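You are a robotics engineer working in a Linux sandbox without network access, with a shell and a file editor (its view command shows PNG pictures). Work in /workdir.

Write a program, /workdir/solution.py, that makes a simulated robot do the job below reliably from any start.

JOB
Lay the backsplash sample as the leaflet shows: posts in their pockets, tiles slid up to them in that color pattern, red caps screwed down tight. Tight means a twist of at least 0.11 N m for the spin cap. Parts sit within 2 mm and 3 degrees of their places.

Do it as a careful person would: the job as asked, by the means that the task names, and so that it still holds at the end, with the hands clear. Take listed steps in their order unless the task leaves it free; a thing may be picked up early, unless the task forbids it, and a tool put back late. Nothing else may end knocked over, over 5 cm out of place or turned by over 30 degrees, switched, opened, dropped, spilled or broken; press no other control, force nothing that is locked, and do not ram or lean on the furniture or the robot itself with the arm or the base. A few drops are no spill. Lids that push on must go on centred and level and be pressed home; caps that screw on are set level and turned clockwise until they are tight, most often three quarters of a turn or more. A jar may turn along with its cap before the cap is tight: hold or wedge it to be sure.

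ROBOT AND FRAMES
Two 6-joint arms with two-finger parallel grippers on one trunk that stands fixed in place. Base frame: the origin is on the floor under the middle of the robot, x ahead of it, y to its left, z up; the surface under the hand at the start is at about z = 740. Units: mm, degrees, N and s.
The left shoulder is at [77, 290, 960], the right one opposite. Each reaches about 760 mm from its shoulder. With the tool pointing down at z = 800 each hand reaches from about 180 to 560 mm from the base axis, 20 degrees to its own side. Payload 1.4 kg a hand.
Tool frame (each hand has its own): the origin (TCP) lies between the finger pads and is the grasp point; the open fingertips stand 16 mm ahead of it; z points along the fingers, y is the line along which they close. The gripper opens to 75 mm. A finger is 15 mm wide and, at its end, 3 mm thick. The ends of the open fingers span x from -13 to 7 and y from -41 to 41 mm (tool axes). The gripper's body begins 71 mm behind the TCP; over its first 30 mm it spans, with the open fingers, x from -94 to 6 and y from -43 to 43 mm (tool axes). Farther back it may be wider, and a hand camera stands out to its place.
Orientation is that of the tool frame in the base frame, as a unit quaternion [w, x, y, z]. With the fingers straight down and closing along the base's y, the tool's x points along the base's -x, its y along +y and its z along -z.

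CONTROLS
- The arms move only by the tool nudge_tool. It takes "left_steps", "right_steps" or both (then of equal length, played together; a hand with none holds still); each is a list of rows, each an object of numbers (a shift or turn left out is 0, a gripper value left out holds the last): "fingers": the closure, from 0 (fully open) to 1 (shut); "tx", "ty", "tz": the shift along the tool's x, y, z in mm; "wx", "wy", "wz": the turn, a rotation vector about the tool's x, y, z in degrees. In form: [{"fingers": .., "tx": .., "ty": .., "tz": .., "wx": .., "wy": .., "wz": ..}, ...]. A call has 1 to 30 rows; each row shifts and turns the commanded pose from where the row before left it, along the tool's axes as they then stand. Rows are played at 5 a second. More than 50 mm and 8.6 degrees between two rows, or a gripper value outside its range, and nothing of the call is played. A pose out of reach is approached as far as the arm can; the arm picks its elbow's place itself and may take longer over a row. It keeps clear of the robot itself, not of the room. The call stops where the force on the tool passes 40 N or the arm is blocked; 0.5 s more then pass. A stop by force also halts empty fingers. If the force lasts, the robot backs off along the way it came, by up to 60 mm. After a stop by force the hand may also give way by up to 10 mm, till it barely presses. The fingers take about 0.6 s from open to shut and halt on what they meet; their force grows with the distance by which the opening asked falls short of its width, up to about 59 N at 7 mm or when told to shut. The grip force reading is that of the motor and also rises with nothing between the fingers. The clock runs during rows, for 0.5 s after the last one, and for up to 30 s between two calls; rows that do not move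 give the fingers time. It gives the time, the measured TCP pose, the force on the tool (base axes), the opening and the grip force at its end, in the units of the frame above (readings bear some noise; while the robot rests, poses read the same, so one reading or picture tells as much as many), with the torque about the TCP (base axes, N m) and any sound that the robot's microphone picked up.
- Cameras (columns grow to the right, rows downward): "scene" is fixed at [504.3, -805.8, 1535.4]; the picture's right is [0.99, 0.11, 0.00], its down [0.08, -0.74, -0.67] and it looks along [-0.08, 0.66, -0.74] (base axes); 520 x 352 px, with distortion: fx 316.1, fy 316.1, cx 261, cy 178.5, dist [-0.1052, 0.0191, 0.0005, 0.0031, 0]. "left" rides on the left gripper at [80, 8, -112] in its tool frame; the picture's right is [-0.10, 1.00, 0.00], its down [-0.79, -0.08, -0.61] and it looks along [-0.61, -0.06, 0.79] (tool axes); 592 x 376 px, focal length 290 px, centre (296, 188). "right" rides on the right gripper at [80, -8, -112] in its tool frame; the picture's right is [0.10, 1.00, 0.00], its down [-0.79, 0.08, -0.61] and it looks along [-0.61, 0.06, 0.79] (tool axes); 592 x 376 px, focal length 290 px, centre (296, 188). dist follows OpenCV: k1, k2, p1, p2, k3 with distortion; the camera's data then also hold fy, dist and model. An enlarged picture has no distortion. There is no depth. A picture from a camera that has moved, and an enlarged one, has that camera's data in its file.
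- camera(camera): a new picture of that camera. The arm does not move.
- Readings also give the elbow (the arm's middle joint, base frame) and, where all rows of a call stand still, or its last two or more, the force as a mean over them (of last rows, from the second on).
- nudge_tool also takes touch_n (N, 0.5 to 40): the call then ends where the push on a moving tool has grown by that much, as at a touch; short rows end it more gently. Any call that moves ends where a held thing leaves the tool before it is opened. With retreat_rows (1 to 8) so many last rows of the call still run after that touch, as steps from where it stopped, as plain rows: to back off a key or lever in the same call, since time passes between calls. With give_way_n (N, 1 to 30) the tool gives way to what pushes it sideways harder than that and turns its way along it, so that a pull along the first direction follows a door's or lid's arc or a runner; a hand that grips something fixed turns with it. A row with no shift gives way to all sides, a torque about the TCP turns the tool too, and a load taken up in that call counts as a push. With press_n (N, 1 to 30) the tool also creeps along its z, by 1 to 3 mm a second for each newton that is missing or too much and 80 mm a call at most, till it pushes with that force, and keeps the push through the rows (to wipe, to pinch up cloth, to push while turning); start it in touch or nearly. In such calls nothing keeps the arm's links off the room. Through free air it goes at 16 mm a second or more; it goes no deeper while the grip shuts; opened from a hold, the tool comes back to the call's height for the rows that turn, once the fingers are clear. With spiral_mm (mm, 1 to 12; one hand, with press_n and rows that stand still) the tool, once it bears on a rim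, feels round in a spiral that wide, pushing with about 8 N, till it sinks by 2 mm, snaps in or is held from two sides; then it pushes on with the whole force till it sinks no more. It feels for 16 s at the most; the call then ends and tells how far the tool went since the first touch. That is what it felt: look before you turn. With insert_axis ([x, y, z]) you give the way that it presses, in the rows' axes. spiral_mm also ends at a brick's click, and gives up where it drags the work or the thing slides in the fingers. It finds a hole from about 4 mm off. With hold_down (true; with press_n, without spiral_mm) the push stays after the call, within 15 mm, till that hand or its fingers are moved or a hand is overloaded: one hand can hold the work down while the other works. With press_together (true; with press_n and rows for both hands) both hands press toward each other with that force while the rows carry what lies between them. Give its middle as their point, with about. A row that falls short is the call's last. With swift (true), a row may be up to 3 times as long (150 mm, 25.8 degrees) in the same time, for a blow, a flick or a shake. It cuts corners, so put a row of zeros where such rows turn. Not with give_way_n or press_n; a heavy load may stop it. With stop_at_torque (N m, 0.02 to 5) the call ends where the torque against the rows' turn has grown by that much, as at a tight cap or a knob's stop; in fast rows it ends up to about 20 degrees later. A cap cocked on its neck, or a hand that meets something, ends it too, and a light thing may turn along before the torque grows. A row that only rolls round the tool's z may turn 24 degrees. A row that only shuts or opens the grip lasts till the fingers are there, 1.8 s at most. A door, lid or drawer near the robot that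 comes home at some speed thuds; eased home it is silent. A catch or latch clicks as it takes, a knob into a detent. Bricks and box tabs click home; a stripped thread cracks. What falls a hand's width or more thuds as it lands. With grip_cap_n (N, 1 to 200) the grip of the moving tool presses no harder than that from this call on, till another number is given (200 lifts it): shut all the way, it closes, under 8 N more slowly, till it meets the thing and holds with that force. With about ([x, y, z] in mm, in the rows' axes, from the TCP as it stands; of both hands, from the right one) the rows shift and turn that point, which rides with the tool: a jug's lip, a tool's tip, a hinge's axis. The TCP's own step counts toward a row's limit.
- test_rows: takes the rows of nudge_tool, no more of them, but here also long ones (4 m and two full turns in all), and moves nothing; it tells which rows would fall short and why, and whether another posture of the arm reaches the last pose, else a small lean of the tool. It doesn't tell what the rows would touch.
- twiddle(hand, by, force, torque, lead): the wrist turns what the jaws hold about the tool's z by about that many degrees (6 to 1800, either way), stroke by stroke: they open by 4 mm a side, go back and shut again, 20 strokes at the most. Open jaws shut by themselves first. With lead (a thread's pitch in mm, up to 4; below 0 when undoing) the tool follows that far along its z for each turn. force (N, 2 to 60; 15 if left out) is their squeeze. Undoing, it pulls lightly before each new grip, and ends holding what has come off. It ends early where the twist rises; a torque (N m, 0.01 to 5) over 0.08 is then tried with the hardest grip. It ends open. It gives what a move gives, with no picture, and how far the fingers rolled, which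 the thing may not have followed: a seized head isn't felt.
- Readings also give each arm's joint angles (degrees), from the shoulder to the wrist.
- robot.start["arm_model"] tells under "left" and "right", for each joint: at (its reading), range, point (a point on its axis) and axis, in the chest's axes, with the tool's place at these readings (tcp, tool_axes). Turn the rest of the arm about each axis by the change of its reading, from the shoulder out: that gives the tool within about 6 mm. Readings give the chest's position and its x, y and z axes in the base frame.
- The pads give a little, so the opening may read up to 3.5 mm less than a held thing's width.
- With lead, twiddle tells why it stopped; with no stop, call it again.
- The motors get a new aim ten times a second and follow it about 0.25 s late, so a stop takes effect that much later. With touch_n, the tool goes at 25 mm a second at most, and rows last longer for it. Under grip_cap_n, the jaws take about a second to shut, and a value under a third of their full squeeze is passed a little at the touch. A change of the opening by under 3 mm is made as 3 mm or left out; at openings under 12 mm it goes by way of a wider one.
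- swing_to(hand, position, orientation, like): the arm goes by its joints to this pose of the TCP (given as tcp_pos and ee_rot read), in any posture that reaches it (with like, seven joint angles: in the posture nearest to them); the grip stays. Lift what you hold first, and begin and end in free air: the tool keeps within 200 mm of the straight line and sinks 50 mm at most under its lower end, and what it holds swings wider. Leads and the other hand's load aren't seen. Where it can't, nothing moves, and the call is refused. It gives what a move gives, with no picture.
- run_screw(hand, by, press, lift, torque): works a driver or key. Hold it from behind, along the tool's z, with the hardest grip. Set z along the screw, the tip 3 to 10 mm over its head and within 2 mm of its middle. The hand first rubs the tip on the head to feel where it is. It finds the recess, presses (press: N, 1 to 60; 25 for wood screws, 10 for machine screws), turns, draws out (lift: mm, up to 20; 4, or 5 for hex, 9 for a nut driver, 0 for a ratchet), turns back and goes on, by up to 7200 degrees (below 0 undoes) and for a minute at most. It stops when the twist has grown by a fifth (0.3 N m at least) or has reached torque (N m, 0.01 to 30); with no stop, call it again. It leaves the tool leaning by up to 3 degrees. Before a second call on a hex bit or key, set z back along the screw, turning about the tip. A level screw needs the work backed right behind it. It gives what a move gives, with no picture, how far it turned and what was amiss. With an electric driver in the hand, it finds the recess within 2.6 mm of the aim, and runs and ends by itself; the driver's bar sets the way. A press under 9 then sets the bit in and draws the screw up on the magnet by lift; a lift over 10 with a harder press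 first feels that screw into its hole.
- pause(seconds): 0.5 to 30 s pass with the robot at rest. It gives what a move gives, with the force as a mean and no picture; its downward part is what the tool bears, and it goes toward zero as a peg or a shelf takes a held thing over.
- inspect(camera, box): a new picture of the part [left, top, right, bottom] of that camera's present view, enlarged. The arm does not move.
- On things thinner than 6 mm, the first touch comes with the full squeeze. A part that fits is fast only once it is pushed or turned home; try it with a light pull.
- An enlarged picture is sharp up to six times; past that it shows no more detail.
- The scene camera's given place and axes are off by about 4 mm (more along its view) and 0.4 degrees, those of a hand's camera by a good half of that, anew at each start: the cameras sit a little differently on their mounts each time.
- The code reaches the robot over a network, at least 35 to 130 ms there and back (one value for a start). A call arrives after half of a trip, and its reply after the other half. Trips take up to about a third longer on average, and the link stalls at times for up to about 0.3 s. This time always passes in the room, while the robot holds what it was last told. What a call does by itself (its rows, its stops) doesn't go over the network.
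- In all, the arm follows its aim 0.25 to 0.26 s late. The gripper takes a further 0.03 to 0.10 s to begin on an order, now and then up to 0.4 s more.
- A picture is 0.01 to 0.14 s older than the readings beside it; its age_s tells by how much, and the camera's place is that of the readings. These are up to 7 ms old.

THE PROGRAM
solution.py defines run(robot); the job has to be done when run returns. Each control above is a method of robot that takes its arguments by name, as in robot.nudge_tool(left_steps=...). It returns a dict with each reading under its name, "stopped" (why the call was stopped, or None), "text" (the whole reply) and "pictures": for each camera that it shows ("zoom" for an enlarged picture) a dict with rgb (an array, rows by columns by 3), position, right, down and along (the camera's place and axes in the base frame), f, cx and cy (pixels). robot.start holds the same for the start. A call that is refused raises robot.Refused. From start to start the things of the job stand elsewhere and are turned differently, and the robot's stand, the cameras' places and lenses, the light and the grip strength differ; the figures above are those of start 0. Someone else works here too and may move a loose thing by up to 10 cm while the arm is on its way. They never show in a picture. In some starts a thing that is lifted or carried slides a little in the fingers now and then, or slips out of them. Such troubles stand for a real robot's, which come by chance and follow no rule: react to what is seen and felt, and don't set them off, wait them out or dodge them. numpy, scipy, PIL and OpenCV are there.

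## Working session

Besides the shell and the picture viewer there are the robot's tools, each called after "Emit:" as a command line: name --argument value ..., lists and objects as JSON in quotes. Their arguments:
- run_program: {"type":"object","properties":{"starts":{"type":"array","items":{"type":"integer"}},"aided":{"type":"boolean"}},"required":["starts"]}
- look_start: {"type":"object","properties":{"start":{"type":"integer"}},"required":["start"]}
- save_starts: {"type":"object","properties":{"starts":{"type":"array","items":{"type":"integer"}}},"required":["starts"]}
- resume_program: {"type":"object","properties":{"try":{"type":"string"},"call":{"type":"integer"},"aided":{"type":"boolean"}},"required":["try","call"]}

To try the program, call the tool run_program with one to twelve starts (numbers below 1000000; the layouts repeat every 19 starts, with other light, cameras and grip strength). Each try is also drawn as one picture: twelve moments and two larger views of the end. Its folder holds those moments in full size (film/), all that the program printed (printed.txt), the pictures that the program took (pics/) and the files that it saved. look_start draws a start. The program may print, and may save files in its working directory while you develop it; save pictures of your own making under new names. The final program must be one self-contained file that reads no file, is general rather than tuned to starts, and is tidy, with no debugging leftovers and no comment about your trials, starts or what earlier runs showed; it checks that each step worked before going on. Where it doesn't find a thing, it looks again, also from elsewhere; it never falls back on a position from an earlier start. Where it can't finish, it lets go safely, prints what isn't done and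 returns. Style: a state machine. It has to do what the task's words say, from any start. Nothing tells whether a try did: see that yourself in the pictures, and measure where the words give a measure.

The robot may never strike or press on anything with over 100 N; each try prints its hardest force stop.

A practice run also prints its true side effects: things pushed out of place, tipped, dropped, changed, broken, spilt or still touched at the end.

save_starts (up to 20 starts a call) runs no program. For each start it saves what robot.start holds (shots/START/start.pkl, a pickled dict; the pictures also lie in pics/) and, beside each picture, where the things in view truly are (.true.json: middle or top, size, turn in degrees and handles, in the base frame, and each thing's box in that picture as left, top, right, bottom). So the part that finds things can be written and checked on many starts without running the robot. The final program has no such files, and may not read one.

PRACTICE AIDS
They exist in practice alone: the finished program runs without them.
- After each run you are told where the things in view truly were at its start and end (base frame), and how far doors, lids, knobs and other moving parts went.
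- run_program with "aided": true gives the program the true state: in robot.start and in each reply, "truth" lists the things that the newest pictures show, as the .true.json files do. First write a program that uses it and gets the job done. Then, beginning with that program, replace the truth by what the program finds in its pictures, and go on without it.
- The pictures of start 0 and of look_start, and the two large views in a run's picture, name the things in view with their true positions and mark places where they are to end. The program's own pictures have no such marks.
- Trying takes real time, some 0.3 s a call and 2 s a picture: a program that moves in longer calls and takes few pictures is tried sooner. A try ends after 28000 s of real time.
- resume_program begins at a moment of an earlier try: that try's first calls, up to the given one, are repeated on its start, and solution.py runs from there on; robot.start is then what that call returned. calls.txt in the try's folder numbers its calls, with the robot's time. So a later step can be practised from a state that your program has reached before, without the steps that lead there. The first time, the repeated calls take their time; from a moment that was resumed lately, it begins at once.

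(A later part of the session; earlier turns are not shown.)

```bash
cd /workdir && ls && wc -l parts/* && cat build.sh && cat parts/a_geom.py parts/b_shapes.py
```

```text
__pycache__
build.sh
exp
mont.py
parts
pics
runs
shots
solution.py
src
start0
tmp
  173 parts/a_geom.py
  118 parts/b_shapes.py
  287 parts/c_vision.py
  268 parts/d_robot.py
  332 parts/e_plan.py
  488 parts/f_job.py
  131 parts/z_dev.py
 1797 total
#!/bin/bash
# ./build.sh [final]
cd /workdir; cat parts/a_geom.py parts/b_shapes.py parts/c_vision.py parts/d_robot.py parts/e_plan.py parts/f_job.py > solution.py
if [ "$1" != final ]; then cat parts/z_dev.py "$@" >> solution.py; fi
python3 -m py_compile solution.py
"""Lays the backsplash sample: posts into their pockets, tiles slid up to them, caps screwed down.

Units are mm, degrees, N and s. A pose is a 4 x 4 matrix; unless said otherwise it is in the base frame.
"""
import itertools
from collections import Counter
from dataclasses import dataclass
from enum import Enum, auto
from functools import lru_cache

import cv2
import numpy as np
from scipy.ndimage import gaussian_filter1d
from scipy.spatial import ConvexHull
from scipy.spatial.transform import Rotation

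# ---------------------------------------------------------------- geometry

UP = np.array([0., 0., 1.])
DOWN = np.diag([-1., 1., -1.])


def rot(x=0., y=0., z=0.):
    """The matrix of a rotation vector."""
    return cv2.Rodrigues(np.radians([float(x), float(y), float(z)]))[0]


def rotvec(R):
    return Rotation.from_matrix(R).as_rotvec(degrees=True)


def frame(R=None, p=(0., 0., 0.)):
    T = np.eye(4)
    if R is not None:
        T[:3, :3] = R
    T[:3, 3] = p
    return T


def shift(x=0., y=0., z=0.):
    return frame(p=(x, y, z))


def turn(x=0., y=0., z=0.):
    return frame(rot(x, y, z))


def flat(x, y, z, yaw):
    """The pose of a thing that lies level."""
    return frame(rot(z=yaw), (x, y, z))


def about(point, T):
    """The turn T, made about this point."""
    return shift(*point) @ T @ shift(*-np.asarray(point, float))


def inv(T):
    return frame(T[:3, :3].T, -T[:3, :3].T @ T[:3, 3])


def apply(T, points):
    return np.asarray(points, float) @ T[:3, :3].T + T[:3, 3]


def twist(T):
    """A pose as its shift and rotation vector."""
    return np.r_[T[:3, 3], rotvec(T[:3, :3])]


def untwist(x):
    return frame(rot(*x[3:]), x[:3])


def yaw_of(T):
    return np.degrees(np.arctan2(T[1, 0] - T[0, 1], T[0, 0] + T[1, 1]))


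def tilt_of(T):
    return np.degrees(np.arccos(np.clip(T[2, 2], -1, 1)))


def levelled(T, z):
    return flat(T[0, 3], T[1, 3], z, yaw_of(T))


def wrap(angle, period=360.):
    return (angle + period / 2) % period - period / 2


def norm(v):
    return np.linalg.norm(v, axis=-1)


def apart(A, B):
    """The distance between two poses as seen from above."""
    return norm(A[:2, 3] - B[:2, 3])


def rectangle(length, width, z, x=0., y=0.):
    return np.array([[x + i * length / 2, y + j * width / 2, z] for i, j in ((-1, -1), (1, -1), (1, 1), (-1, 1))])


def circle(radius, z, count=32):
    a = np.arange(count) * 2 * np.pi / count
    return np.c_[radius * np.cos(a), radius * np.sin(a), np.full(count, float(z))]


def block(length, width, low, high):
    return np.r_[rectangle(length, width, low), rectangle(length, width, high)]


def drum(radius, low, high):
    return np.r_[circle(radius, low), circle(radius, high)]


# ---------------------------------------------------------------- kinematics

SIDE = {'left': 1, 'right': -1}
UPPER_ARM, FOREARM, WRIST_DROP, HAND = 264., (245., 0., 60.), 74., (44., 0., 166.3)
JOINT_LOW = np.array([-148., -88., 24., -88., -88., -118.])
JOINT_HIGH = np.array([148., 118., 175., 88., 88., 118.])
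STAND_EDGE = (145., 0., 853.)
GRIPPER_BALLS = np.array([(x, side * y, z, radius) for side in (-1, 1) for x, y, z, radius in
                          ((-83, 53, -64, 29), (-20, 26, -56, 57), (-4, 27, -8, 39), (82, 0, -129, 34))], float)


def arm_root(hand):
    return np.array([60., 300. * SIDE[hand], 960.])


def forward(hand, q):
    R = rot(z=q[0])
    p = arm_root(hand) + R @ (20., 0., 0.)
    R = R @ rot(y=q[1])
    p = p + R @ (0., 0., UPPER_ARM)
    R = R @ rot(y=q[2] - 90)
    p = p + R @ FOREARM
    R = R @ rot(y=q[3] - 90)
    p = p + R @ (0., 0., -WRIST_DROP)
    R = R @ rot(x=q[4]) @ rot(z=q[5]) @ DOWN
    return frame(R, p + R @ HAND)


def inverse(hand, T):
    """The joint angles for a pose of the tool, or None where it is out of reach."""
    wrist = T[:3, 3] - T[:3, :3] @ HAND - arm_root(hand)
    swing = np.degrees(np.arctan2(wrist[1], wrist[0]))
    back = rot(z=-swing)
    M = back @ T[:3, :3] @ DOWN
    pitch, side, roll = np.degrees([np.arctan2(M[0, 2], M[2, 2]), np.arcsin(np.clip(-M[1, 2], -1, 1)),
                                    np.arctan2(M[1, 0], M[1, 1])])
    x, _, z = back @ wrist + rot(y=pitch) @ (0., 0., WRIST_DROP) - (20., 0., 0.)
    forearm = np.hypot(FOREARM[0], FOREARM[2])
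    cosine = (x * x + z * z - UPPER_ARM ** 2 - forearm ** 2) / (2 * UPPER_ARM * forearm)
    if abs(cosine) > 1:
        return None
    bend = np.arccos(cosine)
    lift = np.degrees(np.arctan2(x, z) - np.arctan2(forearm * np.sin(bend), UPPER_ARM + forearm * np.cos(bend)))
    elbow = np.degrees(bend + np.arctan2(FOREARM[2], FOREARM[0]))
    return np.array([swing, lift, elbow, pitch + 180 - lift - elbow, side, roll])


def room_from_stand(T):
    """How far the gripper at T is from the zone that the robot keeps free round its own stand."""
    x, _, z = np.maximum(apply(T, GRIPPER_BALLS[:, :3]) - STAND_EDGE, 0).T
    return (np.hypot(x, z) - GRIPPER_BALLS[:, 3]).min()


def tool_pose(p, yaw=0., pitch=0., side=0.):
    """Fingers down at p; a pitch below 0 points them away from the camera's side."""
    return frame(rot(z=yaw) @ DOWN @ rot(y=pitch) @ rot(x=side), p)


# ---------------------------------------------------------------- what the things look like

TABLE, BOARD_TOP = 740., 754.
BOARD_SIZE = (370., 200.)
PITCH = 76.4
TILE_WIDTH, TILE_HEIGHT, GLAZE = 50., 8., 1.2
POCKET, POCKET_DEPTH = (35.4, 45.4), 3.5
FOOT, FOOT_HEIGHT, STEM_RADIUS, POST_HEIGHT = (34., 44.), 3., 4.5, 35.5
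FLANGE_RADIUS, KNOB_RADIUS, BORE_RADIUS, CAP_HEIGHT = 19., 12.6, 5., 29.
FINGERTIP = 16.3


def share(rgb, weights):
    return rgb @ np.float32(weights) / (rgb.sum(-1) + 24)


def red(rgb):
    return 2.5 * np.clip(share(rgb, (1, -2, 1)), 0.05, 0.33)


def tint(rgb, weights):
    """A colour's strength against the mean brightness of its row of pixels, so that a dark gap counts for little."""
    strength = rgb @ np.float32(weights) / (rgb.sum(-1).mean(-1, keepdims=True) + 24)
    return np.maximum(strength, 0.65 * strength)


def green(rgb):
    return tint(rgb, (-5, 5, 0))


def blue(rgb):
    return tint(rgb, (-2, 0, 2))


def yellow(rgb):
    return 3 * np.minimum(share(rgb, (1, 0, -1)), share(rgb, (0, 1.25, -1.25)))


def pale(rgb):
    return rgb[..., 2] / (rgb[..., 2].mean(-1, keepdims=True) + 25)


def dark(rgb):
    return -np.log(rgb.mean(-1) + 25)


def hollow(rgb):
    return -np.log(rgb[..., 0] + 25)


@dataclass
class Contour:
    """A line to look for: the tone is higher inside a face or a solid, left of an edge, or along a ridge."""
    form: str
    vertices: np.ndarray
    tone: object
    wall: float = 0.


@dataclass
class Shape:
    """A thing's contours and convex solids, in a frame on the middle of its underside (the board's: its top)."""
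    contours: list
    solids: list
    spacing: float
    size: tuple


def tile_shape(length, tone):
    """The glaze reaches a little down the sides, where only a coloured one stands out from the shade."""
    glaze = block(length - 0.5, TILE_WIDTH - 0.5, TILE_HEIGHT - (0.4 if tone is pale else GLAZE), TILE_HEIGHT - 0.3)
    return Shape([Contour('solid', glaze, tone)], [block(length, TILE_WIDTH, 0, TILE_HEIGHT)], 3., (length, TILE_WIDTH))


def rib(a, b):
    return Contour('ridge', np.array([[*a, 2.], [*b, 2.]]), yellow)


def board_shape():
    contours = [rib((-54, 0), (54, 0)), rib((0, 5), (0, 60)), Contour('face', rectangle(*BOARD_SIZE, 0), pale)]
    for s in (-1, 1):
        contours += [rib((s * 2 * PITCH, -60), (s * 2 * PITCH, -5)), rib((s * 2 * PITCH, 5), (s * 2 * PITCH, 60)),
                     rib((s * PITCH, -28), (s * PITCH, -60)), rib((s * 99, 0), (s * 147, 0)),
                     Contour('face', rectangle(*POCKET, 0, x=s * PITCH), dark)]
    return Shape(contours, [], 4., BOARD_SIZE)


SHAPES = {
    'board': board_shape(),
    'post': Shape([Contour('face', rectangle(FOOT[0] - 0.4, FOOT[1] - 0.4, FOOT_HEIGHT), pale, wall=FOOT_HEIGHT)],
                  [block(*FOOT, 0, FOOT_HEIGHT), drum(STEM_RADIUS + 0.5, FOOT_HEIGHT, POST_HEIGHT)], 1.5, FOOT),
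    'cap': Shape([Contour('solid', drum(FLANGE_RADIUS, 0, 3), red),
                  Contour('solid', drum(KNOB_RADIUS, 8, CAP_HEIGHT), red),
                  Contour('face', circle(BORE_RADIUS, CAP_HEIGHT), hollow)],
                 [drum(FLANGE_RADIUS, 0, 3), drum(KNOB_RADIUS, 3, CAP_HEIGHT)], 1.5, (38., 38.)),
    'green long tile': tile_shape(150., green),
    'white long tile': tile_shape(150., pale),
    'white half tile': tile_shape(74., pale),
    'blue half tile': tile_shape(74., blue),
}


def finger_shape(gap):
    """The outline of the two fingers as the hand's camera sees it, in the tool frame."""
    line = np.array([(4.06, 26.2, -50), (4.84, 8.63, -10.6), (5.86, 2.36, 16), (4.91, 0, 16), (-6.74, 0, 14.3),
                     (-20.75, 0, -6), (-38.84, 0, -35)]) + (0, gap / 2, 0)
    return Shape([Contour('edge', line, dark), Contour('edge', line[::-1] * (1, -1, 1), dark)], [], 1., (0., 0.))


def gripper_solids(gap):
    """Convex pieces, in the tool frame, that together cover the gripper."""
    tip = [(6, 0, 16.2), (6, 2.5, 16.2), (-7, 0, 14.5), (-7, 3, 14.5)]
    knee = [(5, 0, -10.6), (5, 8.7, -10.6), (-24, 0, -10.6), (-24, 5, -10.6)]
    root = [(5, 0, -69), (4.2, 26.5, -50), (4.2, 26.5, -69), (-50, 0, -42), (-50, 10, -50), (-60, 0, -69), (-60, 20, -69)]
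    fingers = [(np.array(piece) + (0, gap / 2, 0)) * (1, s, 1) for s in (-1, 1) for piece in (tip + knee, knee + root)]
    return fingers + [block(100, 92, -100, -65) + (-44, 0, 0)]
```

```bash
cd /workdir && cat parts/f_job.py | head -520
```

```text
# ---------------------------------------------------------------- the job

CRUISE, LOOKOUT = 836., 960.
VIEWPOINTS = [
    ('left', 290, 40, 0, 10), ('left', 260, 220, 0, 12), ('left', 260, 400, 0, 12),
    ('right', 260, -540, 0, 12), ('right', 260, -360, 0, 12), ('right', 290, -170, 0, 10),
    ('right', 430, -150, 0, -3), ('right', 430, -450, 0, -3), ('right', 330, -430, -70, 8), ('right', 350, -250, 70, 8),
    ('left', 350, 200, -70, 8), ('left', 420, 100, 0, -3), ('left', 430, 300, 0, -3), ('left', 330, 300, 70, 8),
]
FIRST_ROUND = 6
PATIENCE = 16
TIGHT, IDLE_TWIST = 0.22, 0.09


class State(Enum):
    SURVEY = auto()
    PLAN = auto()
    APPROACH = auto()
    DRAW_NEARER = auto()
    GRASP = auto()
    PUT = auto()
    PUT_BACK = auto()
    CHECK = auto()
    SLIDE = auto()
    SCREW = auto()
    RECOVER = auto()
    FINISH = auto()


class Job:
    """The state machine: each state is the method of its name, and gives the next one."""

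    def __init__(self, robot):
        self.robot, self.calibration = robot, Calibration()
        self.arms = [Arm(robot, hand, self.calibration) for hand in SIDE]
        self.arm, self.parked = self.arms[0], {self.arms[1]}
        self.sightings, self.vacated, self.placed, self.done = [], [], {}, set()
        self.route = self.held = self.grip = self.origin = self.focus = None
        self.tries, self.fumbles, self.slides, self.misfits = 0, 0, Counter(), Counter()

    def run(self):
        state = State.SURVEY
        while state:
            try:
                state = getattr(self, state.name.lower())()
            except (Setback, self.robot.Refused) as trouble:
                print(f'Setback in {state.name}: {trouble}.')
                self.tries += 1
                state = State.RECOVER if self.tries < PATIENCE else State.FINISH

    # -- what is known

    @property
    def board(self):
        return self.calibration.board

    def on_board(self, but=None):
        return [Thing(slot.kind, self.board @ pose) for slot, pose in self.placed.items() if slot != but]

    def loose(self):
        """The sightings that are believed: the best borne out, as many as are needed, and none inside another."""
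        room = Counter(slot.kind for slot in SLOTS if slot not in self.placed)
        kept = []
        for thing in sorted(self.sightings, key=lambda t: -t.credit):
            if room[thing.kind] > 0 and not any(thing.overlaps(other) for other in kept):
                kept.append(thing)
                room[thing.kind] -= 1
        return kept

    def others(self, thing=None):
        return [other for other in self.loose() if other is not thing] + self.on_board()

    def open_slots(self):
        stage = next((stage for stage in STAGES if not self.done.issuperset(stage)), [])
        return [slot for slot in stage if slot not in self.done]

    def missing(self):
        """The things of the kinds needed next whose places are not known."""
        kinds = {slot.kind for slot in self.open_slots() if slot not in self.placed}
        needed = Counter(slot.kind for slot in SLOTS if slot.kind in kinds and slot not in self.placed)
        return needed - Counter(thing.kind for thing in self.loose())

    def forget(self, thing):
        self.sightings = [other for other in self.sightings if not other.overlaps(thing)]

    # -- looking

    def note(self, view, within=np.inf):
        """Notes the loose things that a picture shows, and gives those sightings."""
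        fresh = []
        for kind, result in find_parts(view, {slot.kind for slot in SLOTS if slot not in self.placed}, slack=1.5):
            pose = result.pose if kind.endswith('tile') else levelled(result.pose, result.pose[2, 3])
            thing = Thing(kind, pose, result.support ** 4 * result.length)
            hidden = any(thing.overlaps(other) and result.pose[2, 3] < other.pose[2, 3] + 5 for other in self.on_board())
            if result.support < 0.8 or hidden or apart(result.pose, view.camera) > within:
                continue
            known = next((t for t in self.sightings if t.kind == kind and apart(t.pose, thing.pose) < 28), None)
            if known is None:
                self.sightings.append(thing)
            else:
                known.pose = thing.pose if within < np.inf or thing.credit > known.credit / 2 else known.pose
                known.credit += thing.credit
            fresh.append(known or thing)
        return fresh

    def track(self, thing, spread, covers=(), also=(), support=0.65):
        """Measures a thing in an enlarged picture, near its pose or these others. Gives None where it is at none."""
        shape, guesses = SHAPES[thing.kind], [thing.pose, *also]
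        view = self.arm.zoom(np.concatenate([Thing(thing.kind, guess).corners for guess in guesses]), 8.)
        masks = [view.hidden([solid for other in covers for solid in other.solids])]
        fits = [fit(shape, [view], guess, spread, reaches, masks=masks)
                for guess in guesses for reaches in ((4, 2.5, 1.5, 1), (8, 6, 4, 2.5, 1.5, 1))]
        fits = [result for result in fits if result.good(support, 0.4 * sum(shape.size))]
        return max(fits, key=lambda result: result.merit).pose if fits else None

    def locate_board(self, also=()):
        """The board's pose as the hand at work sees it from where it is."""
        view, shape = self.arm.look(), SHAPES['board']
        masks = [view.hidden([solid for thing in self.others() + list(also) for solid in thing.solids])]
        result = fit(shape, [view], self.board, (6, 6, 6, 2, 2, 2), (8, 4, 2, 1), masks=masks)
        if result.support < 0.8:
            wide = fit(shape, [view], self.board, (12, 12, 8, 2, 2, 3), (18, 12, 8, 4, 2, 1), masks=masks)
            result = wide if wide.support > result.support + 0.15 else result
        if result.good(0.7, 200):
            self.calibration.update(view, result)
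        elif 0 < result.support < 0.45:
            self.calibration.knows_board = False
            raise Setback('the board is not where it was')
        return fit(shape, [view], self.board, (3, 3, 3, 0.7, 0.7, 0.5), (3, 1.5, 1), masks=masks).pose

    def measure(self, slot, also=(), across=False):
        """Looks at the thing in a slot, as last known or at these poses. Gives its pose on the board, or None."""
        for height in (62., 90.):
            thing = Thing(slot.kind, self.board @ self.placed[slot])
            arm, gap, T = find_vantage(self.arms, self.arm, thing, height, across)
            self.use(arm).travel(T, T[2, 3], gap)
            board = self.locate_board()
            tall = [other for other in self.on_board(but=slot) if other.kind in ('post', 'cap') and slot.row]
            thing.pose = board @ self.placed[slot]
            pose = self.track(thing, (3, 4, 2, 3, 3, 3), tall, [board @ other for other in also], 0.75)
            if pose is not None:
                return inv(board) @ pose
        return None

    # -- moving

    def use(self, arm):
        """Takes this arm for the work, with the other one out of its way."""
        for other in self.arms:
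            if other is not arm:
                self.park(other)
        self.arm = arm
        self.parked.discard(arm)
        return arm

    def park(self, arm):
        if arm not in self.parked:
            self.arm, side = arm, SIDE[arm.hand]
            arm.travel(tool_pose((270, 460 * side, LOOKOUT - 20), 20 * side), 880.)
            self.parked.add(arm)

    def shove(self, face, length, obstacles, relocate):
        """Pushes a tile's face with the fingertips. relocate gives the face as it is seen from just above it."""
        arm, gap, touch = find_shove(self.arms, self.arm, face, length, obstacles)
        touch = inv(face) @ touch
        self.use(arm).travel(arm.raised(face @ shift(-10) @ touch, (face @ touch)[2, 3] + 20), CRUISE - 15, gap)
        face = relocate()
        arm.reach(face @ shift(-10, 0, 12) @ touch, 3.)
        arm.reach(face @ shift(-10) @ touch, 1.5, 6)
        for lift in (0., 2., 4., 6.):  # Fingertips that drag on the board stay behind, and are lifted.
            goal = face @ shift(length, 0, lift) @ touch
            arm.glide([goal], 6)
            if arm.miss(goal)[:3] @ face[:3, 0] < 8.5 or arm.reply[arm.hand + '_wrist_force'][2] < 2:
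                break
        arm.glide([face @ shift(length - 16, 0, lift + 3) @ touch], 8)
        arm.rise(arm.pose[2, 3] + 35)

    # -- the states

    def survey(self):
        """Looks over the table until the board and the things that are needed next are known."""
        first = not self.sightings and not self.placed
        viewpoints = list(VIEWPOINTS)
        if self.focus is not None:
            x, y = self.focus[:2, 3]
            viewpoints.sort(key=lambda v: np.hypot(v[1] + 100 - x, v[2] - y))
        views = []
        for number, (hand, x, y, yaw, pitch) in enumerate(viewpoints, 1):
            arm = self.use(next(arm for arm in self.arms if arm.hand == hand))
            if not arm.mount_known:
                arm.find_mount(arm.first_view)
            arm.travel(tool_pose((x, y, LOOKOUT), yaw, pitch), 900., 0. if arm.mount_known else FULL_GAP)
            views.append(arm.look())
            if not arm.mount_known:
                arm.find_mount(views[-1])
            if first or not self.calibration.knows_board:
                result = find_board(views[-1])
                if result:
                    self.calibration.update(views[-1], result)
            if number >= FIRST_ROUND or not first:
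                while views:
                    self.note(views.pop())
                if self.calibration.knows_board and not self.missing():
                    return State.PLAN
        print('Not found:', ', '.join(self.missing()) if self.calibration.knows_board else 'the board')
        return State.FINISH

    def plan(self):
        """Chooses the next slot in the leaflet's order, the thing for it, and the way there."""
        slots = self.open_slots()
        self.tries += 1
        if not slots or self.tries > PATIENCE:
            return State.FINISH
        if self.missing() or not self.calibration.knows_board:
            return State.SURVEY
        for slot in slots:
            if slot in self.placed:
                self.route = Route(0., None, slot)
                return State.CHECK
        turn_of = lambda thing: (apart(thing.pose, self.board) > 220, thing.pose[0, 3])
        things = sorted(self.loose(), key=turn_of)
        if slots[0].row:
            pairings = [[(next(thing for thing in things if thing.kind == slot.kind), slot) for slot in slots]]
        else:
            alike = [thing for thing in things if thing.kind == slots[0].kind]
            pairings = [list(zip(order, slots)) for order in itertools.permutations(alike)]
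        plans = [[find_route(self.arms, thing, slot, self.board, self.others(thing), self.vacated)
                  for thing, slot in pairing] for pairing in pairings]
        routes = [route for route in min(plans, key=lambda plan: sum(min(route.cost, 99) for route in plan))
                  if route.cost < np.inf]
        if not routes:
            for route in plans[0]:
                self.forget(route.thing)
            raise Setback(f'there is no way to bring a {slots[0].kind} to its place')
        self.route = min(routes, key=lambda route: turn_of(route.thing))
        return State.APPROACH

    def approach(self):
        """Goes over the chosen thing and sees whether it is still there."""
        route, thing = self.route, self.route.thing
        if route.draw:
            arm, gap, T = find_vantage(self.arms, self.arm, thing, CRUISE - thing.pose[2, 3])
        else:
            arm, gap = route.arm, handling(thing.kind).opening
            T = arm.raised(best_take(arm, thing, route.grip, points_of(self.others(thing)))[1] @ route.grip, CRUISE)
        self.use(arm).travel(T, CRUISE, gap)
        before, view = thing.pose, arm.look()
        if thing not in self.note(view, 280.):
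            result = refine(thing.kind, [view], before, before[2, 3], slack=1.5)
            if not result.good(0.68, 0.5 * sum(SHAPES[thing.kind].size)):
                print(f'No {thing.kind} is where it was seen.')
                self.sightings.remove(thing)
                self.focus = before
                return State.PLAN
            thing.pose = result.pose if thing.kind.endswith('tile') else levelled(result.pose, result.pose[2, 3])
        if tilt_of(before) > 6 and apart(thing.pose, before) < 8:
            thing.pose = before
        turned = 0. if thing.kind == 'cap' else abs(wrap(yaw_of(thing.pose) - yaw_of(before), 180))
        if apart(thing.pose, before) > 22 or turned > 12:
            return State.PLAN
        if thing.kind == 'cap':
            thing.pose = thing.pose @ turn(z=yaw_of(before) - yaw_of(thing.pose))
        return State.DRAW_NEARER if route.draw else State.GRASP

    def draw_nearer(self):
        """Slides a tile that is out of reach along its rails toward the robot."""
        tile, length = self.route.thing, self.route.draw

        def relocate():
            pose = self.track(tile, (5, 5, 4, 1.5, 1.5, 4))
            if pose is None:
                raise Setback(f'the {tile.kind} is not where it was seen')
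            tile.pose = pose
            return shift(z=-2) @ toward_robot(tile)

        self.shove(toward_robot(tile), length + 1, points_of(self.others(tile)), relocate)
        self.forget(tile)
        self.sightings.append(Thing(tile.kind, shift(*toward_robot(tile)[:3, 0] * length) @ tile.pose, tile.credit))
        return State.PLAN

    def grasp(self):
        """Lines the hand up with the chosen thing from close by, comes down along the thing's axis and grips it."""
        arm, thing, grip = self.arm, self.route.thing, self.route.grip
        manner, tile = handling(thing.kind), thing.kind.endswith('tile')
        for _ in range(4):
            cost, before = best_take(arm, thing, grip, points_of(self.others(thing)), 0.2)
            if cost == np.inf:
                return State.PLAN
            thing.pose = before
            arm.reach(arm.raised(before @ shift(z=24 if tile else 28) @ grip, TABLE), 2.5)
            pose = self.track(thing, (5, 5, 4, 1.5, 1.5, 4) if tile else (5, 5, 4, 7, 7, 6))
            if pose is None:
                raise Setback(f'the {thing.kind} is not where it was seen')
            thing.pose = pose if tile or tilt_of(pose) > 6 else levelled(pose, pose[2, 3])
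            if apart(thing.pose, before) < 5 and tilt_of(inv(before) @ thing.pose) < 5:
                break
        if not tile:
            arm.reach(thing.pose @ shift(z=20) @ grip, 2., 8)
        arm.reach(thing.pose @ grip, 1., 8)
        arm.grip(manner.force)
        if abs(arm.gap - manner.width) > 4:
            raise Setback(f'the fingers closed to {arm.gap} mm on the {thing.kind}')
        self.held, self.grip, self.origin, self.fumbles = thing, inv(thing.pose) @ arm.pose, thing.pose, 0
        if thing.kind.endswith('tile'):
            self.vacated.append(thing.pose[:3, 3])
        self.forget(thing)
        return State.PUT

    def in_hand(self):
        """Measures how the held thing sits between the fingers."""
        arm, thing = self.arm, self.held
        thing.pose = arm.pose @ inv(self.grip)
        spread = (4, 2, 3, 0.6, 3, 1.5) if thing.kind.endswith('tile') else (4, 4, 4, 4, 4, 4)
        pose = self.track(thing, spread) if abs(arm.gap - handling(thing.kind).width) < 5 else None
        if pose is None:
            raise Setback(f'the {thing.kind} is not in the hand as it was taken')
        thing.pose, self.grip = pose, inv(pose) @ arm.pose

    def put(self):
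        """Carries the held thing to its slot, or to the board's margin, and lets it go there."""
        arm, thing, route = self.arm, self.held, self.route
        obstacles = points_of([other for other in self.others() if thing.kind != 'cap' or other.kind != 'post'])
        way = best_put(arm, thing.kind, self.grip, self.board, route.ways, obstacles, 0.4)[1]
        if way is None:
            raise Setback(f'the {thing.kind} cannot be put down in this grip')
        hover = self.board @ way[0] @ self.grip
        arm.travel(arm.raised(hover, hover[2, 3] + 22), CRUISE)
        for attempt in range(5):
            self.in_hand()
            board = self.locate_board([thing])
            miss = twist(inv(board @ way[0]) @ thing.pose)
            if attempt and norm(miss[:2]) < 1.5 and abs(miss[2]) < 2.5 and norm(miss[3:]) < 1.5:
                break
            arm.reach(board @ way[0] @ self.grip, 0.9, 8)
        arm.glide([board @ pose @ self.grip for pose in way[1:]], 3)
        if thing.kind == 'cap' and not route.aside:
            self.feel_for_stem(board @ way[-1])
        rest = arm.pose @ inv(self.grip)
        arm.release(handling(thing.kind).release)
        self.held = None
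        if route.aside:
            self.sightings.append(Thing(thing.kind, levelled(rest, BOARD_TOP), thing.credit))
        else:
            slot = route.slot
            height = THREAD_START if slot.kind == 'cap' else slot.home[2, 3]
            self.placed[slot] = shift(slot.x, abs(slot.row) * way[-1][1, 3], height)
        arm.rise(arm.pose[2, 3] + 30)
        return State.PLAN if route.aside else State.CHECK

    def put_back(self):
        """Sets the held thing down where it was taken."""
        arm, thing = self.arm, self.held
        resting = self.origin @ self.grip
        arm.travel(arm.raised(resting, resting[2, 3] + 20), CRUISE)
        arm.glide([shift(z=-3) @ resting], 4)
        arm.release(handling(thing.kind).release)
        self.held = None
        self.sightings.append(Thing(thing.kind, self.origin, thing.credit))
        arm.rise(arm.pose[2, 3] + 30)
        return State.PLAN

    def feel_for_stem(self, pressed):
        """Circles with a cap that has landed on the stem's tip, until it slides down."""
        arm = self.arm
        for radius in (3., 5., 7., None):
            if (arm.pose @ inv(self.grip))[2, 3] < pressed[2, 3] + 15:
                return
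            if radius:
                arm.glide([pressed @ shift(*point) @ self.grip for point in circle(radius, 8, 10)] + [pressed @ self.grip],
                          6)
        raise Setback('the cap does not go over the stem')

    def check(self):
        """Sees whether the thing that was let go sits in its slot; if not, it counts as loose again."""
        slot = self.route.slot
        at_entry = bool(slot.row) and not self.slides[slot]
        lane = [shift(slot.x, slot.row * y) for y in np.linspace(ROW_HOME, ROW_ENTRY, 4) if slot.row]
        lane += [shift(x) @ self.placed[slot] for x in (-16, -8, 8, 16) if at_entry]
        pose = self.measure(slot, lane, across=at_entry)
        if pose is not None:
            dx, dy, dz = pose[:3, 3] - slot.home[:3, 3]
            yaw, tilt = abs(wrap(yaw_of(pose), 180)), tilt_of(pose)
            self.placed[slot] = pose
            if slot.kind == 'cap' and np.hypot(dx, dy) < 5 and dz < 14:
                return State.SCREW
            if slot.kind == 'post' and max(abs(dx), abs(dy)) < 2 and dz < 1.6 and tilt < 3 and yaw < 3:
                return self.tick(slot)
            if slot.row and yaw < 3 and tilt < 6 and abs(dx) + max(dz, 0) < (3 + self.misfits[slot] if at_entry else 7):
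                return self.tick(slot) if slot.row * dy < 0.7 + 0.5 * min(self.slides[slot], 3) else State.SLIDE
            self.sightings.append(Thing(slot.kind, self.board @ pose, 1e4))
        self.focus = self.board @ self.placed.pop(slot)
        self.slides[slot], self.misfits[slot] = 0, self.misfits[slot] + 1
        print(f'The {slot} does not sit as it should.')
        return State.PLAN

    def tick(self, slot):
        print(f'The {slot} is in place.')
        self.done.add(slot)
        self.tries = 0
        return State.PLAN

    def slide(self):
        """Pushes a tile along its lane up to the posts."""
        slot = self.route.slot
        y = self.placed[slot][1, 3]
        face = flat(slot.x, y + slot.row * TILE_WIDTH / 2, 0, -90 * slot.row)
        self.tries += 1
        if self.tries > PATIENCE:
            return State.FINISH
        obstacles = points_of(self.loose() + self.on_board(but=slot))
        self.shove(self.board @ face, abs(y) - ROW_HOME + 10, obstacles, lambda: self.locate_board() @ face)
        self.placed[slot] = slot.home
        self.slides[slot] += 1
        return State.CHECK

    def screw(self):
        """Turns a cap down stroke by stroke until the twist shows that it is tight."""
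        slot = self.route.slot
        manner, height = handling('cap'), self.placed[slot][2, 3]
        arm, grip, first, last = find_strokes(self.arms, self.arm, flat(*apply(self.board, slot.home[:3, 3] + 5 * UP), 0))
        self.use(arm).travel(flat(*apply(self.board, (slot.x, 0, height + 24)), first) @ grip, CRUISE, manner.opening)
        pose = self.track(Thing('cap', self.locate_board() @ self.placed[slot]), (3, 3, 2, 2, 2, 3))
        if pose is None:
            raise Setback('the cap is not on its post')
        x, y, top = pose[:3, 3]
        to_go = (height - TILE_HEIGHT) / THREAD_PITCH * 360
        turned, free = 0., [IDLE_TWIST]

        def at(yaw, press=0.):
            return flat(x, y, top - min(turned, to_go) / 360 * THREAD_PITCH - press, yaw) @ grip

        def arc(start, end, press=0.):
            return [at(yaw, press) for yaw in np.linspace(start, end, int(np.ceil(abs(end - start) / 7.5)) + 1)[1:]]

        while turned < to_go + 720:
            arm.reach(at(first), 1.5, 10)
            arm.grip(manner.force)
            if abs(arm.gap - manner.width) > 3:
                raise Setback(f'the fingers closed to {arm.gap} mm on the cap')
            yaw, tight = first, False
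            while yaw > last and not tight:
                step = min(yaw - last, 60 if turned + 60 < to_go - 300 else 15)
                arm.glide(arc(yaw, yaw - step, 4.), 24)
                yaw, turned = yaw - step, turned + step
                moment = arm.reply[arm.hand + '_moment'][2]
                tight = moment > TIGHT + min(np.median(free), IDLE_TWIST)
                free.append(moment)
            arm.release(manner.opening)
            if tight:
                break
            arm.glide(arc(last, first), 24)
        arm.rise(arm.pose[2, 3] + 30)
        self.placed[slot] = slot.home
        pose = self.measure(slot, [shift(z=4.5) @ slot.home, shift(z=9) @ slot.home])
        if tight and pose is not None and pose[2, 3] < TILE_HEIGHT + 3.8:
            return self.tick(slot)
        raise Setback('the cap is not down tight')

    def recover(self):
        """Frees the hand, finds out what it still holds, and takes the work up again."""
        arm = self.arm
        arm.play([], rest=3)
        if self.held and abs(arm.gap - handling(self.held.kind).width) > 5:
            print(f'The {self.held.kind} has left the hand.')
            self.held, self.focus = None, arm.pose
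        if not self.held and arm.gap > 4:
            arm.release(min(arm.gap + 10, FULL_GAP))
        arm.rise(CRUISE)
        self.fumbles += 1
        return State.PLAN if not self.held else State.PUT if self.fumbles < 3 else State.PUT_BACK

    def finish(self):
        """Lets go of what is held, clears the hands and tells what is not done."""
        try:
            if self.held:
                self.put_back()
            for arm in (self.arm, *self.arms):
                self.park(arm)
        except (Setback, self.robot.Refused) as trouble:
            print(f'The hands may not be clear: {trouble}.')
        left = [str(slot) for slot in SLOTS if slot not in self.done]
        print('Not done: ' + ', '.join(left) + '.' if left else 'The sample is laid and both caps are tight.')


def run(robot):
    Job(robot).run()
```

```bash
cd /workdir && cat parts/c_vision.py
```

```text
# ---------------------------------------------------------------- pictures

class View:
    """A picture from a hand's camera, with the readings that go with it."""

    def __init__(self, picture, arm):
        self.rgb = np.asarray(picture['rgb'], np.float32)
        self.f, self.centre = picture['f'], np.array([picture['cx'], picture['cy']])
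        self.arm, self.q, self.gap = arm, arm.q.copy(), arm.gap

    @property
    def tool(self):
        return self.arm.true_pose(self.q)

    @property
    def camera(self):
        return self.tool @ self.arm.mount

    def project(self, points):
        """Pixels for points in the camera's frame."""
        return self.centre + self.f * points[..., :2] / np.maximum(points[..., 2:], 5.)

    def sample(self, image, pixels, outside=0):
        x, y = np.float32(pixels[..., 0] - 0.5), np.float32(pixels[..., 1] - 0.5)
        return cv2.remap(image, x, y, cv2.INTER_LINEAR, borderMode=cv2.BORDER_CONSTANT, borderValue=outside)

    def shade(self, solids, margin):
        """A mask of the pixels that these solids (in the camera's frame) hide, grown by a margin in mm."""
        mask = np.zeros(self.rgb.shape[:2], np.uint8)
        for solid in solids:
            if solid[:, 2].min() > 5:
                hull = cv2.convexHull(np.int32(np.clip(self.project(solid), -9000, 9000)))
                cv2.fillConvexPoly(mask, hull, 255)
                cv2.polylines(mask, [hull], True, 255, int(np.clip(2 * margin * self.f / solid[:, 2].max(), 1, 80)))
        return mask

    def hidden(self, solids=(), margin=1.5):
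        """A mask of what the gripper and these solids (in the base frame) hide."""
        from_tool, from_base = inv(self.arm.mount), inv(self.camera)
        return self.shade([apply(from_tool, s) for s in gripper_solids(self.gap)]
                          + [apply(from_base, s) for s in solids], margin)


def trace(contour, T, view, spacing):
    """Points along a contour, as seen with the thing at T in the camera's frame, and their outward normals."""
    ring = contour.vertices
    if contour.form == 'solid':
        ring = ring[cv2.convexHull(np.float32(view.project(apply(T, ring))), clockwise=True, returnPoints=False).ravel()]
    if contour.form in ('solid', 'face'):
        ring = np.r_[ring, ring[:1]]
    sides = np.diff(ring, axis=0)
    lengths = norm(sides)
    ends = np.cumsum(lengths)
    along = np.arange(spacing / 2, ends[-1], spacing * (2 if ends[-1] > 600 else 1))
    index = np.searchsorted(ends, along)
    left = ends[index] - along
    keep = (lengths[index] < 10) | (np.minimum(left, lengths[index] - left) > 1.5)
    index, left = index[keep], left[keep]
    tangents = sides[index] / lengths[index, None]
    points = ring[index + 1] - tangents * left[:, None]
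    step = view.project(apply(T, points + 0.1 * tangents)) - view.project(apply(T, points))
    return points, np.c_[-step[:, 1], step[:, 0]] / (norm(step)[:, None] + 1e-9)


def match(shape, T, view, mask, reach):
    """Searches across each contour, within reach (mm). Gives points, normals, found pixels and strengths."""
    rows = []
    for number, contour in enumerate(shape.contours):
        points, normals = trace(contour, T, view, shape.spacing)
        seen = apply(T, points)
        pixels = view.project(seen)
        covers = [c.vertices for c in shape.contours if c.form == 'solid' and c is not contour]
        covers = covers if contour.form == 'solid' else shape.solids[1:] if contour.wall else []
        blind = mask | view.shade([apply(T, c) for c in covers], 1.) if covers else mask
        free = (view.sample(blind, pixels[None], 255)[0] == 0) & (seen[:, 2] > 30) if len(points) else []
        if not np.any(free):
            continue
        points, normals, seen, pixels = points[free], normals[free], seen[free], pixels[free]
        scale = view.f / np.median(seen[:, 2])
        blur = max(0.7, 0.3 * scale)
        pad = 3 * blur + scale * (4 if contour.form == 'ridge' else contour.wall)
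        offsets = np.arange(-np.ceil(reach * scale + pad), np.ceil(reach * scale + pad) + 0.1, 0.5)
        rays = pixels[:, None] + offsets[:, None] * normals[:, None]
        rgb = view.sample(view.rgb, rays)
        tone = contour.tone(rgb)
        blocked = view.sample(blind, rays, 255) > 0
        if contour.form == 'ridge':
            width = max(1.6 * scale, 1.)
            score = 2.5 * (gaussian_filter1d(tone, 1.5 * width, axis=1) - gaussian_filter1d(tone, 4 * width, axis=1))
        else:
            score = -5 * blur * gaussian_filter1d(tone, 2 * blur, axis=1, order=1)
        if contour.tone is pale:  # In the shade, a white thing can be darker than what lies behind it.
            step = gaussian_filter1d(rgb / (rgb.mean((1, 2), keepdims=True) + 25), 2 * blur, axis=1, order=1)
            score = np.maximum(score, 1.2 * blur * norm(step))
        score[cv2.dilate(np.uint8(blocked), np.ones((1, 2 * int(2 * blur) + 1))) > 0] = 0
        if contour.wall:
            drop = ((view.project(apply(T, points - contour.wall * UP)) - pixels) * normals).sum(1)
            lower = np.minimum(np.arange(len(offsets)) + np.int32(2 * np.maximum(drop, 0))[:, None], len(offsets) - 1)
            score = np.sqrt(np.maximum(score, 0) + 0.003)
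            score = (0.6 * score + 0.4 * np.take_along_axis(score, lower, 1)) ** 2
        near = np.exp(-0.5 * (offsets / (reach * scale)) ** 2) * (abs(offsets) <= 1.2 * reach * scale + 1)
        peak = np.pad((score[:, 1:-1] >= score[:, :-2]) & (score[:, 1:-1] > score[:, 2:]), ((0, 0), (1, 1)))
        best = np.clip((score * near * peak).argmax(1), 1, len(offsets) - 2)
        a, b, c = (score[np.arange(len(best)), best + k] for k in (-1, 0, 1))
        found = offsets[best] + 0.25 * np.clip((a - c) / np.minimum(a - 2 * b + c, -1e-9), -1, 1)
        strength = np.clip(b / 0.12, 0, 1) * (b > 0.04) * (near[best] > 0)
        rows.append(np.c_[points, normals, pixels + found[:, None] * normals, strength, np.full(len(b), number)])
    return np.concatenate(rows) if rows else np.zeros((0, 9))


@dataclass
class Fit:
    """A measured pose. Support is the share of the contour in sight that agrees with it, length that part in mm."""
    pose: np.ndarray
    support: float
    length: float
    information: np.ndarray
    surprise: float = 0.

    def good(self, support=0.6, length=40.):
        return self.support >= support and self.length >= length

    @property
    def merit(self):
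        return self.length * (self.support - 0.012 * self.surprise ** 2)


def fit(shape, views, guess, spread, reaches=(6, 3, 1.5, 1), covers=(), masks=None):
    """Moves a shape from the guess, which is good to this spread in its own axes, onto its edges in the pictures."""
    masks = masks or [view.hidden(covers) for view in views]
    cameras = [inv(view.camera) for view in views]
    prior = np.diag(1 / np.square(np.asarray(spread, float)))
    pose, information, agree = guess, prior, np.zeros(0)
    for reach in reaches:
        found = [match(shape, C @ pose, view, mask, reach) for C, view, mask in zip(cameras, views, masks)]
        if sum(len(m) for m in found) < 6:
            return Fit(guess, 0., 0., prior)
        for slack in (0.5, 0.3, 0.2, 0.15):
            information, gradient, agree = prior.copy(), prior @ twist(inv(guess) @ pose), []
            for C, view, m in zip(cameras, views, found):
                T = C @ pose
                seen = apply(T, m[:, :3])
                depth = seen[:, 2]
                miss = ((view.project(seen) - m[:, 5:7]) * m[:, 3:5]).sum(1) * depth / view.f
                pull = np.c_[m[:, 3:5], -(m[:, 3:5] * seen[:, :2]).sum(1) / depth] @ T[:3, :3]
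                J = np.c_[pull, np.radians(np.cross(m[:, :3], pull))]
                noise = np.hypot(0.25, 0.6 * depth / view.f)
                weight = m[:, 7] / noise ** 2 / 2 / (1 + (miss / np.maximum(slack * reach, 0.7 * noise)) ** 2)
                information += J.T @ (J * weight[:, None])
                gradient += J.T @ (miss * weight)
                agree.append((m[:, 7] > 0) & (abs(miss) < 1.5 * noise))
            pose = pose @ untwist(-np.linalg.solve(information, gradient))
            agree = np.concatenate(agree)
    off = twist(inv(guess) @ pose)
    return Fit(pose, agree.mean(), agree.sum() * shape.spacing / len(views), information, np.sqrt(off @ prior @ off))


# ---------------------------------------------------------------- finding things

WORK_AREA = ((130., 760.), (-790., 560.))


class Plan:
    """A picture laid out flat at a height, as seen from above: rows run along y, columns along x."""

    def __init__(self, view, z, step=1., covers=(), radius=430.):
        self.step, self.z, self.eye = step, z, view.camera[:3, 3]
        axes = [np.arange(max(low, c - radius), max(min(high, c + radius), low + 9), step)
                for (low, high), c in zip(WORK_AREA, self.eye)]
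        self.origin = np.array([axes[0][0], axes[1][0]])
        x, y = np.meshgrid(*axes)
        seen = apply(inv(view.camera), np.dstack([x, y, np.full(x.shape, z)]))
        pixels = view.project(seen)
        self.rgb = view.sample(cv2.GaussianBlur(view.rgb, (0, 0), 0.6), pixels)
        self.valid = (view.sample(view.hidden(covers), pixels, 255) == 0) & (seen[..., 2] > 30)
        self.valid[[0, -1]] = self.valid[:, [0, -1]] = False
        self.rim = cv2.dilate(np.uint8(~self.valid), np.ones((5, 5))) > 0

    def blobs(self, mask, opening):
        """Rectangles round the patches of a mask: pose, length, width, fill, and the share of outline cut off."""
        kernel = cv2.getStructuringElement(cv2.MORPH_ELLIPSE, (opening, opening))
        mask = cv2.morphologyEx(np.uint8(mask & self.valid), cv2.MORPH_OPEN, kernel)
        for outline in cv2.findContours(mask, cv2.RETR_EXTERNAL, cv2.CHAIN_APPROX_NONE)[0]:
            if 60 < len(outline) < 600:
                centre, (a, b), angle = cv2.minAreaRect(outline)
                pose = flat(*(self.origin + self.step * np.array(centre)), self.z, angle + 90 * (b > a))
                cut = self.rim[outline[:, 0, 1], outline[:, 0, 0]].mean()
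                yield pose, max(a, b) * self.step, min(a, b) * self.step, cv2.contourArea(outline) / (a * b + 1), cut

    def masks(self, kind):
        rgb = self.rgb
        if kind == 'cap':
            return [(share(rgb, (1, -2, 1)) > level) & (rgb[..., 0] > 1.6 * rgb[..., 2]) for level in (0.19, 0.25)]
        if 'green' in kind:
            tint = np.minimum(share(rgb, (-1, 1, 0)), share(rgb, (0, 1, -1)) + 0.01)
            return [tint > level for level in (0.012, 0.03, 0.06)]
        if 'blue' in kind:
            tint = np.minimum(share(rgb, (-0.5, 0, 0.5)), share(rgb, (0, -1, 1)))
            return [tint > level for level in (0.02, 0.05, 0.09)]
        warmth = share(rgb, (1, 0, -1))
        plain = (share(rgb, (-1, 1, 0)) < 0.035) & (warmth > -0.08)
        return [plain & (warmth < limit) & (rgb[..., 2] > level)
                for limit, levels in ((0.1, (45, 70, 95, 120, 145, 165, 185, 200, 215)), (0.06, (45, 95)), (0.03, (45, 95)))
                for level in levels]

    def guesses(self, kind):
        """Rough poses of the patches that have a thing's colour and size."""
        length, width = sorted(SHAPES[kind].size, reverse=True)
        found = []
        for mask in self.masks(kind):
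            for pose, a, b, fill, cut in self.blobs(mask, 13 if kind == 'post' else 7):
                if kind == 'cap':
                    fits = 27 < b < 52 and a < 85 and fill > 0.6
                elif kind == 'post':
                    fits = 22 < b < 48 and 30 < a < 62 and fill > 0.7
                else:
                    fits = 0.85 < a / length < 1.2 and 0.8 < b / width < 1.3 and fill > 0.62
                if fits and cut < 0.3:
                    found.append((cut - fill + abs(a / length - 1) + abs(b / width - 1), pose))
        kept = []
        for _, pose in sorted(found, key=lambda f: f[0]):
            if all(apart(pose, other) > 15 for other in kept):
                kept.append(pose)
        return kept


def board_guesses(view, covers=()):
    """Rough poses of the board, from the pattern of its yellow ribs on grey."""
    plan = Plan(view, BOARD_TOP + 2, 1.5, covers)
    tone = np.float32(yellow(plan.rgb))
    around = cv2.morphologyEx(tone, cv2.MORPH_OPEN, np.ones((7, 7)))
    ribs = np.float32((tone - around > 0.15) & (cv2.dilate(around, np.ones((7, 7))) < 0.25) & ~plan.rim)
    if ribs.sum() < 60:
        return []
    grey = np.float32(((abs(around) < 0.25) - 1.) * plan.valid)
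    small = [cv2.resize(image, None, fx=1 / 3, fy=1 / 3, interpolation=cv2.INTER_AREA) for image in (ribs, grey)]
    step, half = 4.5, 48
    near = cv2.GaussianBlur(small[0], (0, 0), 1.)
    best = []
    for yaw in range(0, 360, 4):
        lines, area = np.zeros((2, 2 * half + 1, 2 * half + 1), np.float32)
        spot = lambda points: np.int32(np.round(apply(turn(z=yaw), points)[:, :2] / step + half))
        cv2.polylines(lines, [spot(c.vertices) for c in SHAPES['board'].contours if c.form == 'ridge'], False, 1)
        cv2.fillConvexPoly(area, spot(rectangle(350, 180, 0)), 1)
        score = (cv2.filter2D(near, -1, lines, borderType=cv2.BORDER_CONSTANT)
                 + 0.015 * cv2.filter2D(small[1], -1, area, borderType=cv2.BORDER_CONSTANT))
        _, top, _, place = cv2.minMaxLoc(score)
        best.append((top, flat(*(plan.origin + step * np.array(place) + 1.5), BOARD_TOP, yaw)))
    top, pose = max(best, key=lambda b: b[0])
    return [pose, pose @ turn(z=180)] if top > 3 else []


def find_board(view, covers=()):
    """The board in one picture, whichever way it lies, or None."""
    fits = [fit(SHAPES['board'], [view], guess, (15, 15, 12, 4, 4, 4), (14, 10, 6, 3, 2), covers)
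            for guess in board_guesses(view, covers)]
    fits.sort(key=lambda f: -f.support)
    if fits and fits[0].good(0.7, 450) and fits[0].support > fits[1].support + 0.04:
        return fits[0]
    return None


def refine(kind, views, rough, height, covers=(), slack=1.):
    """Fits a loose thing that stands upright near a rough pose, with its underside at about this height."""
    pose = levelled(rough, height)
    if kind.endswith('tile'):
        return fit(SHAPES[kind], views, pose, (10, 10, 4 * slack, 1.5 * slack, 1.5 * slack, 8), (8, 4, 2, 1.5), covers)
    spread = (10, 10, 4 * slack, 10, 10, 20)
    starts = [pose @ turn(z=90), pose] if kind == 'post' else [pose]
    fits = [fit(SHAPES[kind], views, start, spread, (8, 6, 4, 2.5, 1.5, 1), covers) for start in starts]
    return max(fits, key=lambda f: f.support - 0.04 * f.surprise ** 2)


def find_parts(view, kinds, covers=(), slack=1.):
    """The loose things of these kinds that a picture shows, as pairs of kind and fit."""
    found, plans = [], {}
    for kind in kinds:
        underside, level = {'post': (744., 747.), 'cap': (744., 757.)}.get(kind, (BOARD_TOP, BOARD_TOP + 7))
        if level not in plans:
            plans[level] = Plan(view, level, covers=covers)
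        for rough in plans[level].guesses(kind):
            result = refine(kind, [view], rough, underside, covers, slack)
            if result.good(0.6, 0.9 * sum(SHAPES[kind].size)) and result.surprise < 4:
                found.append((kind, result))
    return found
```

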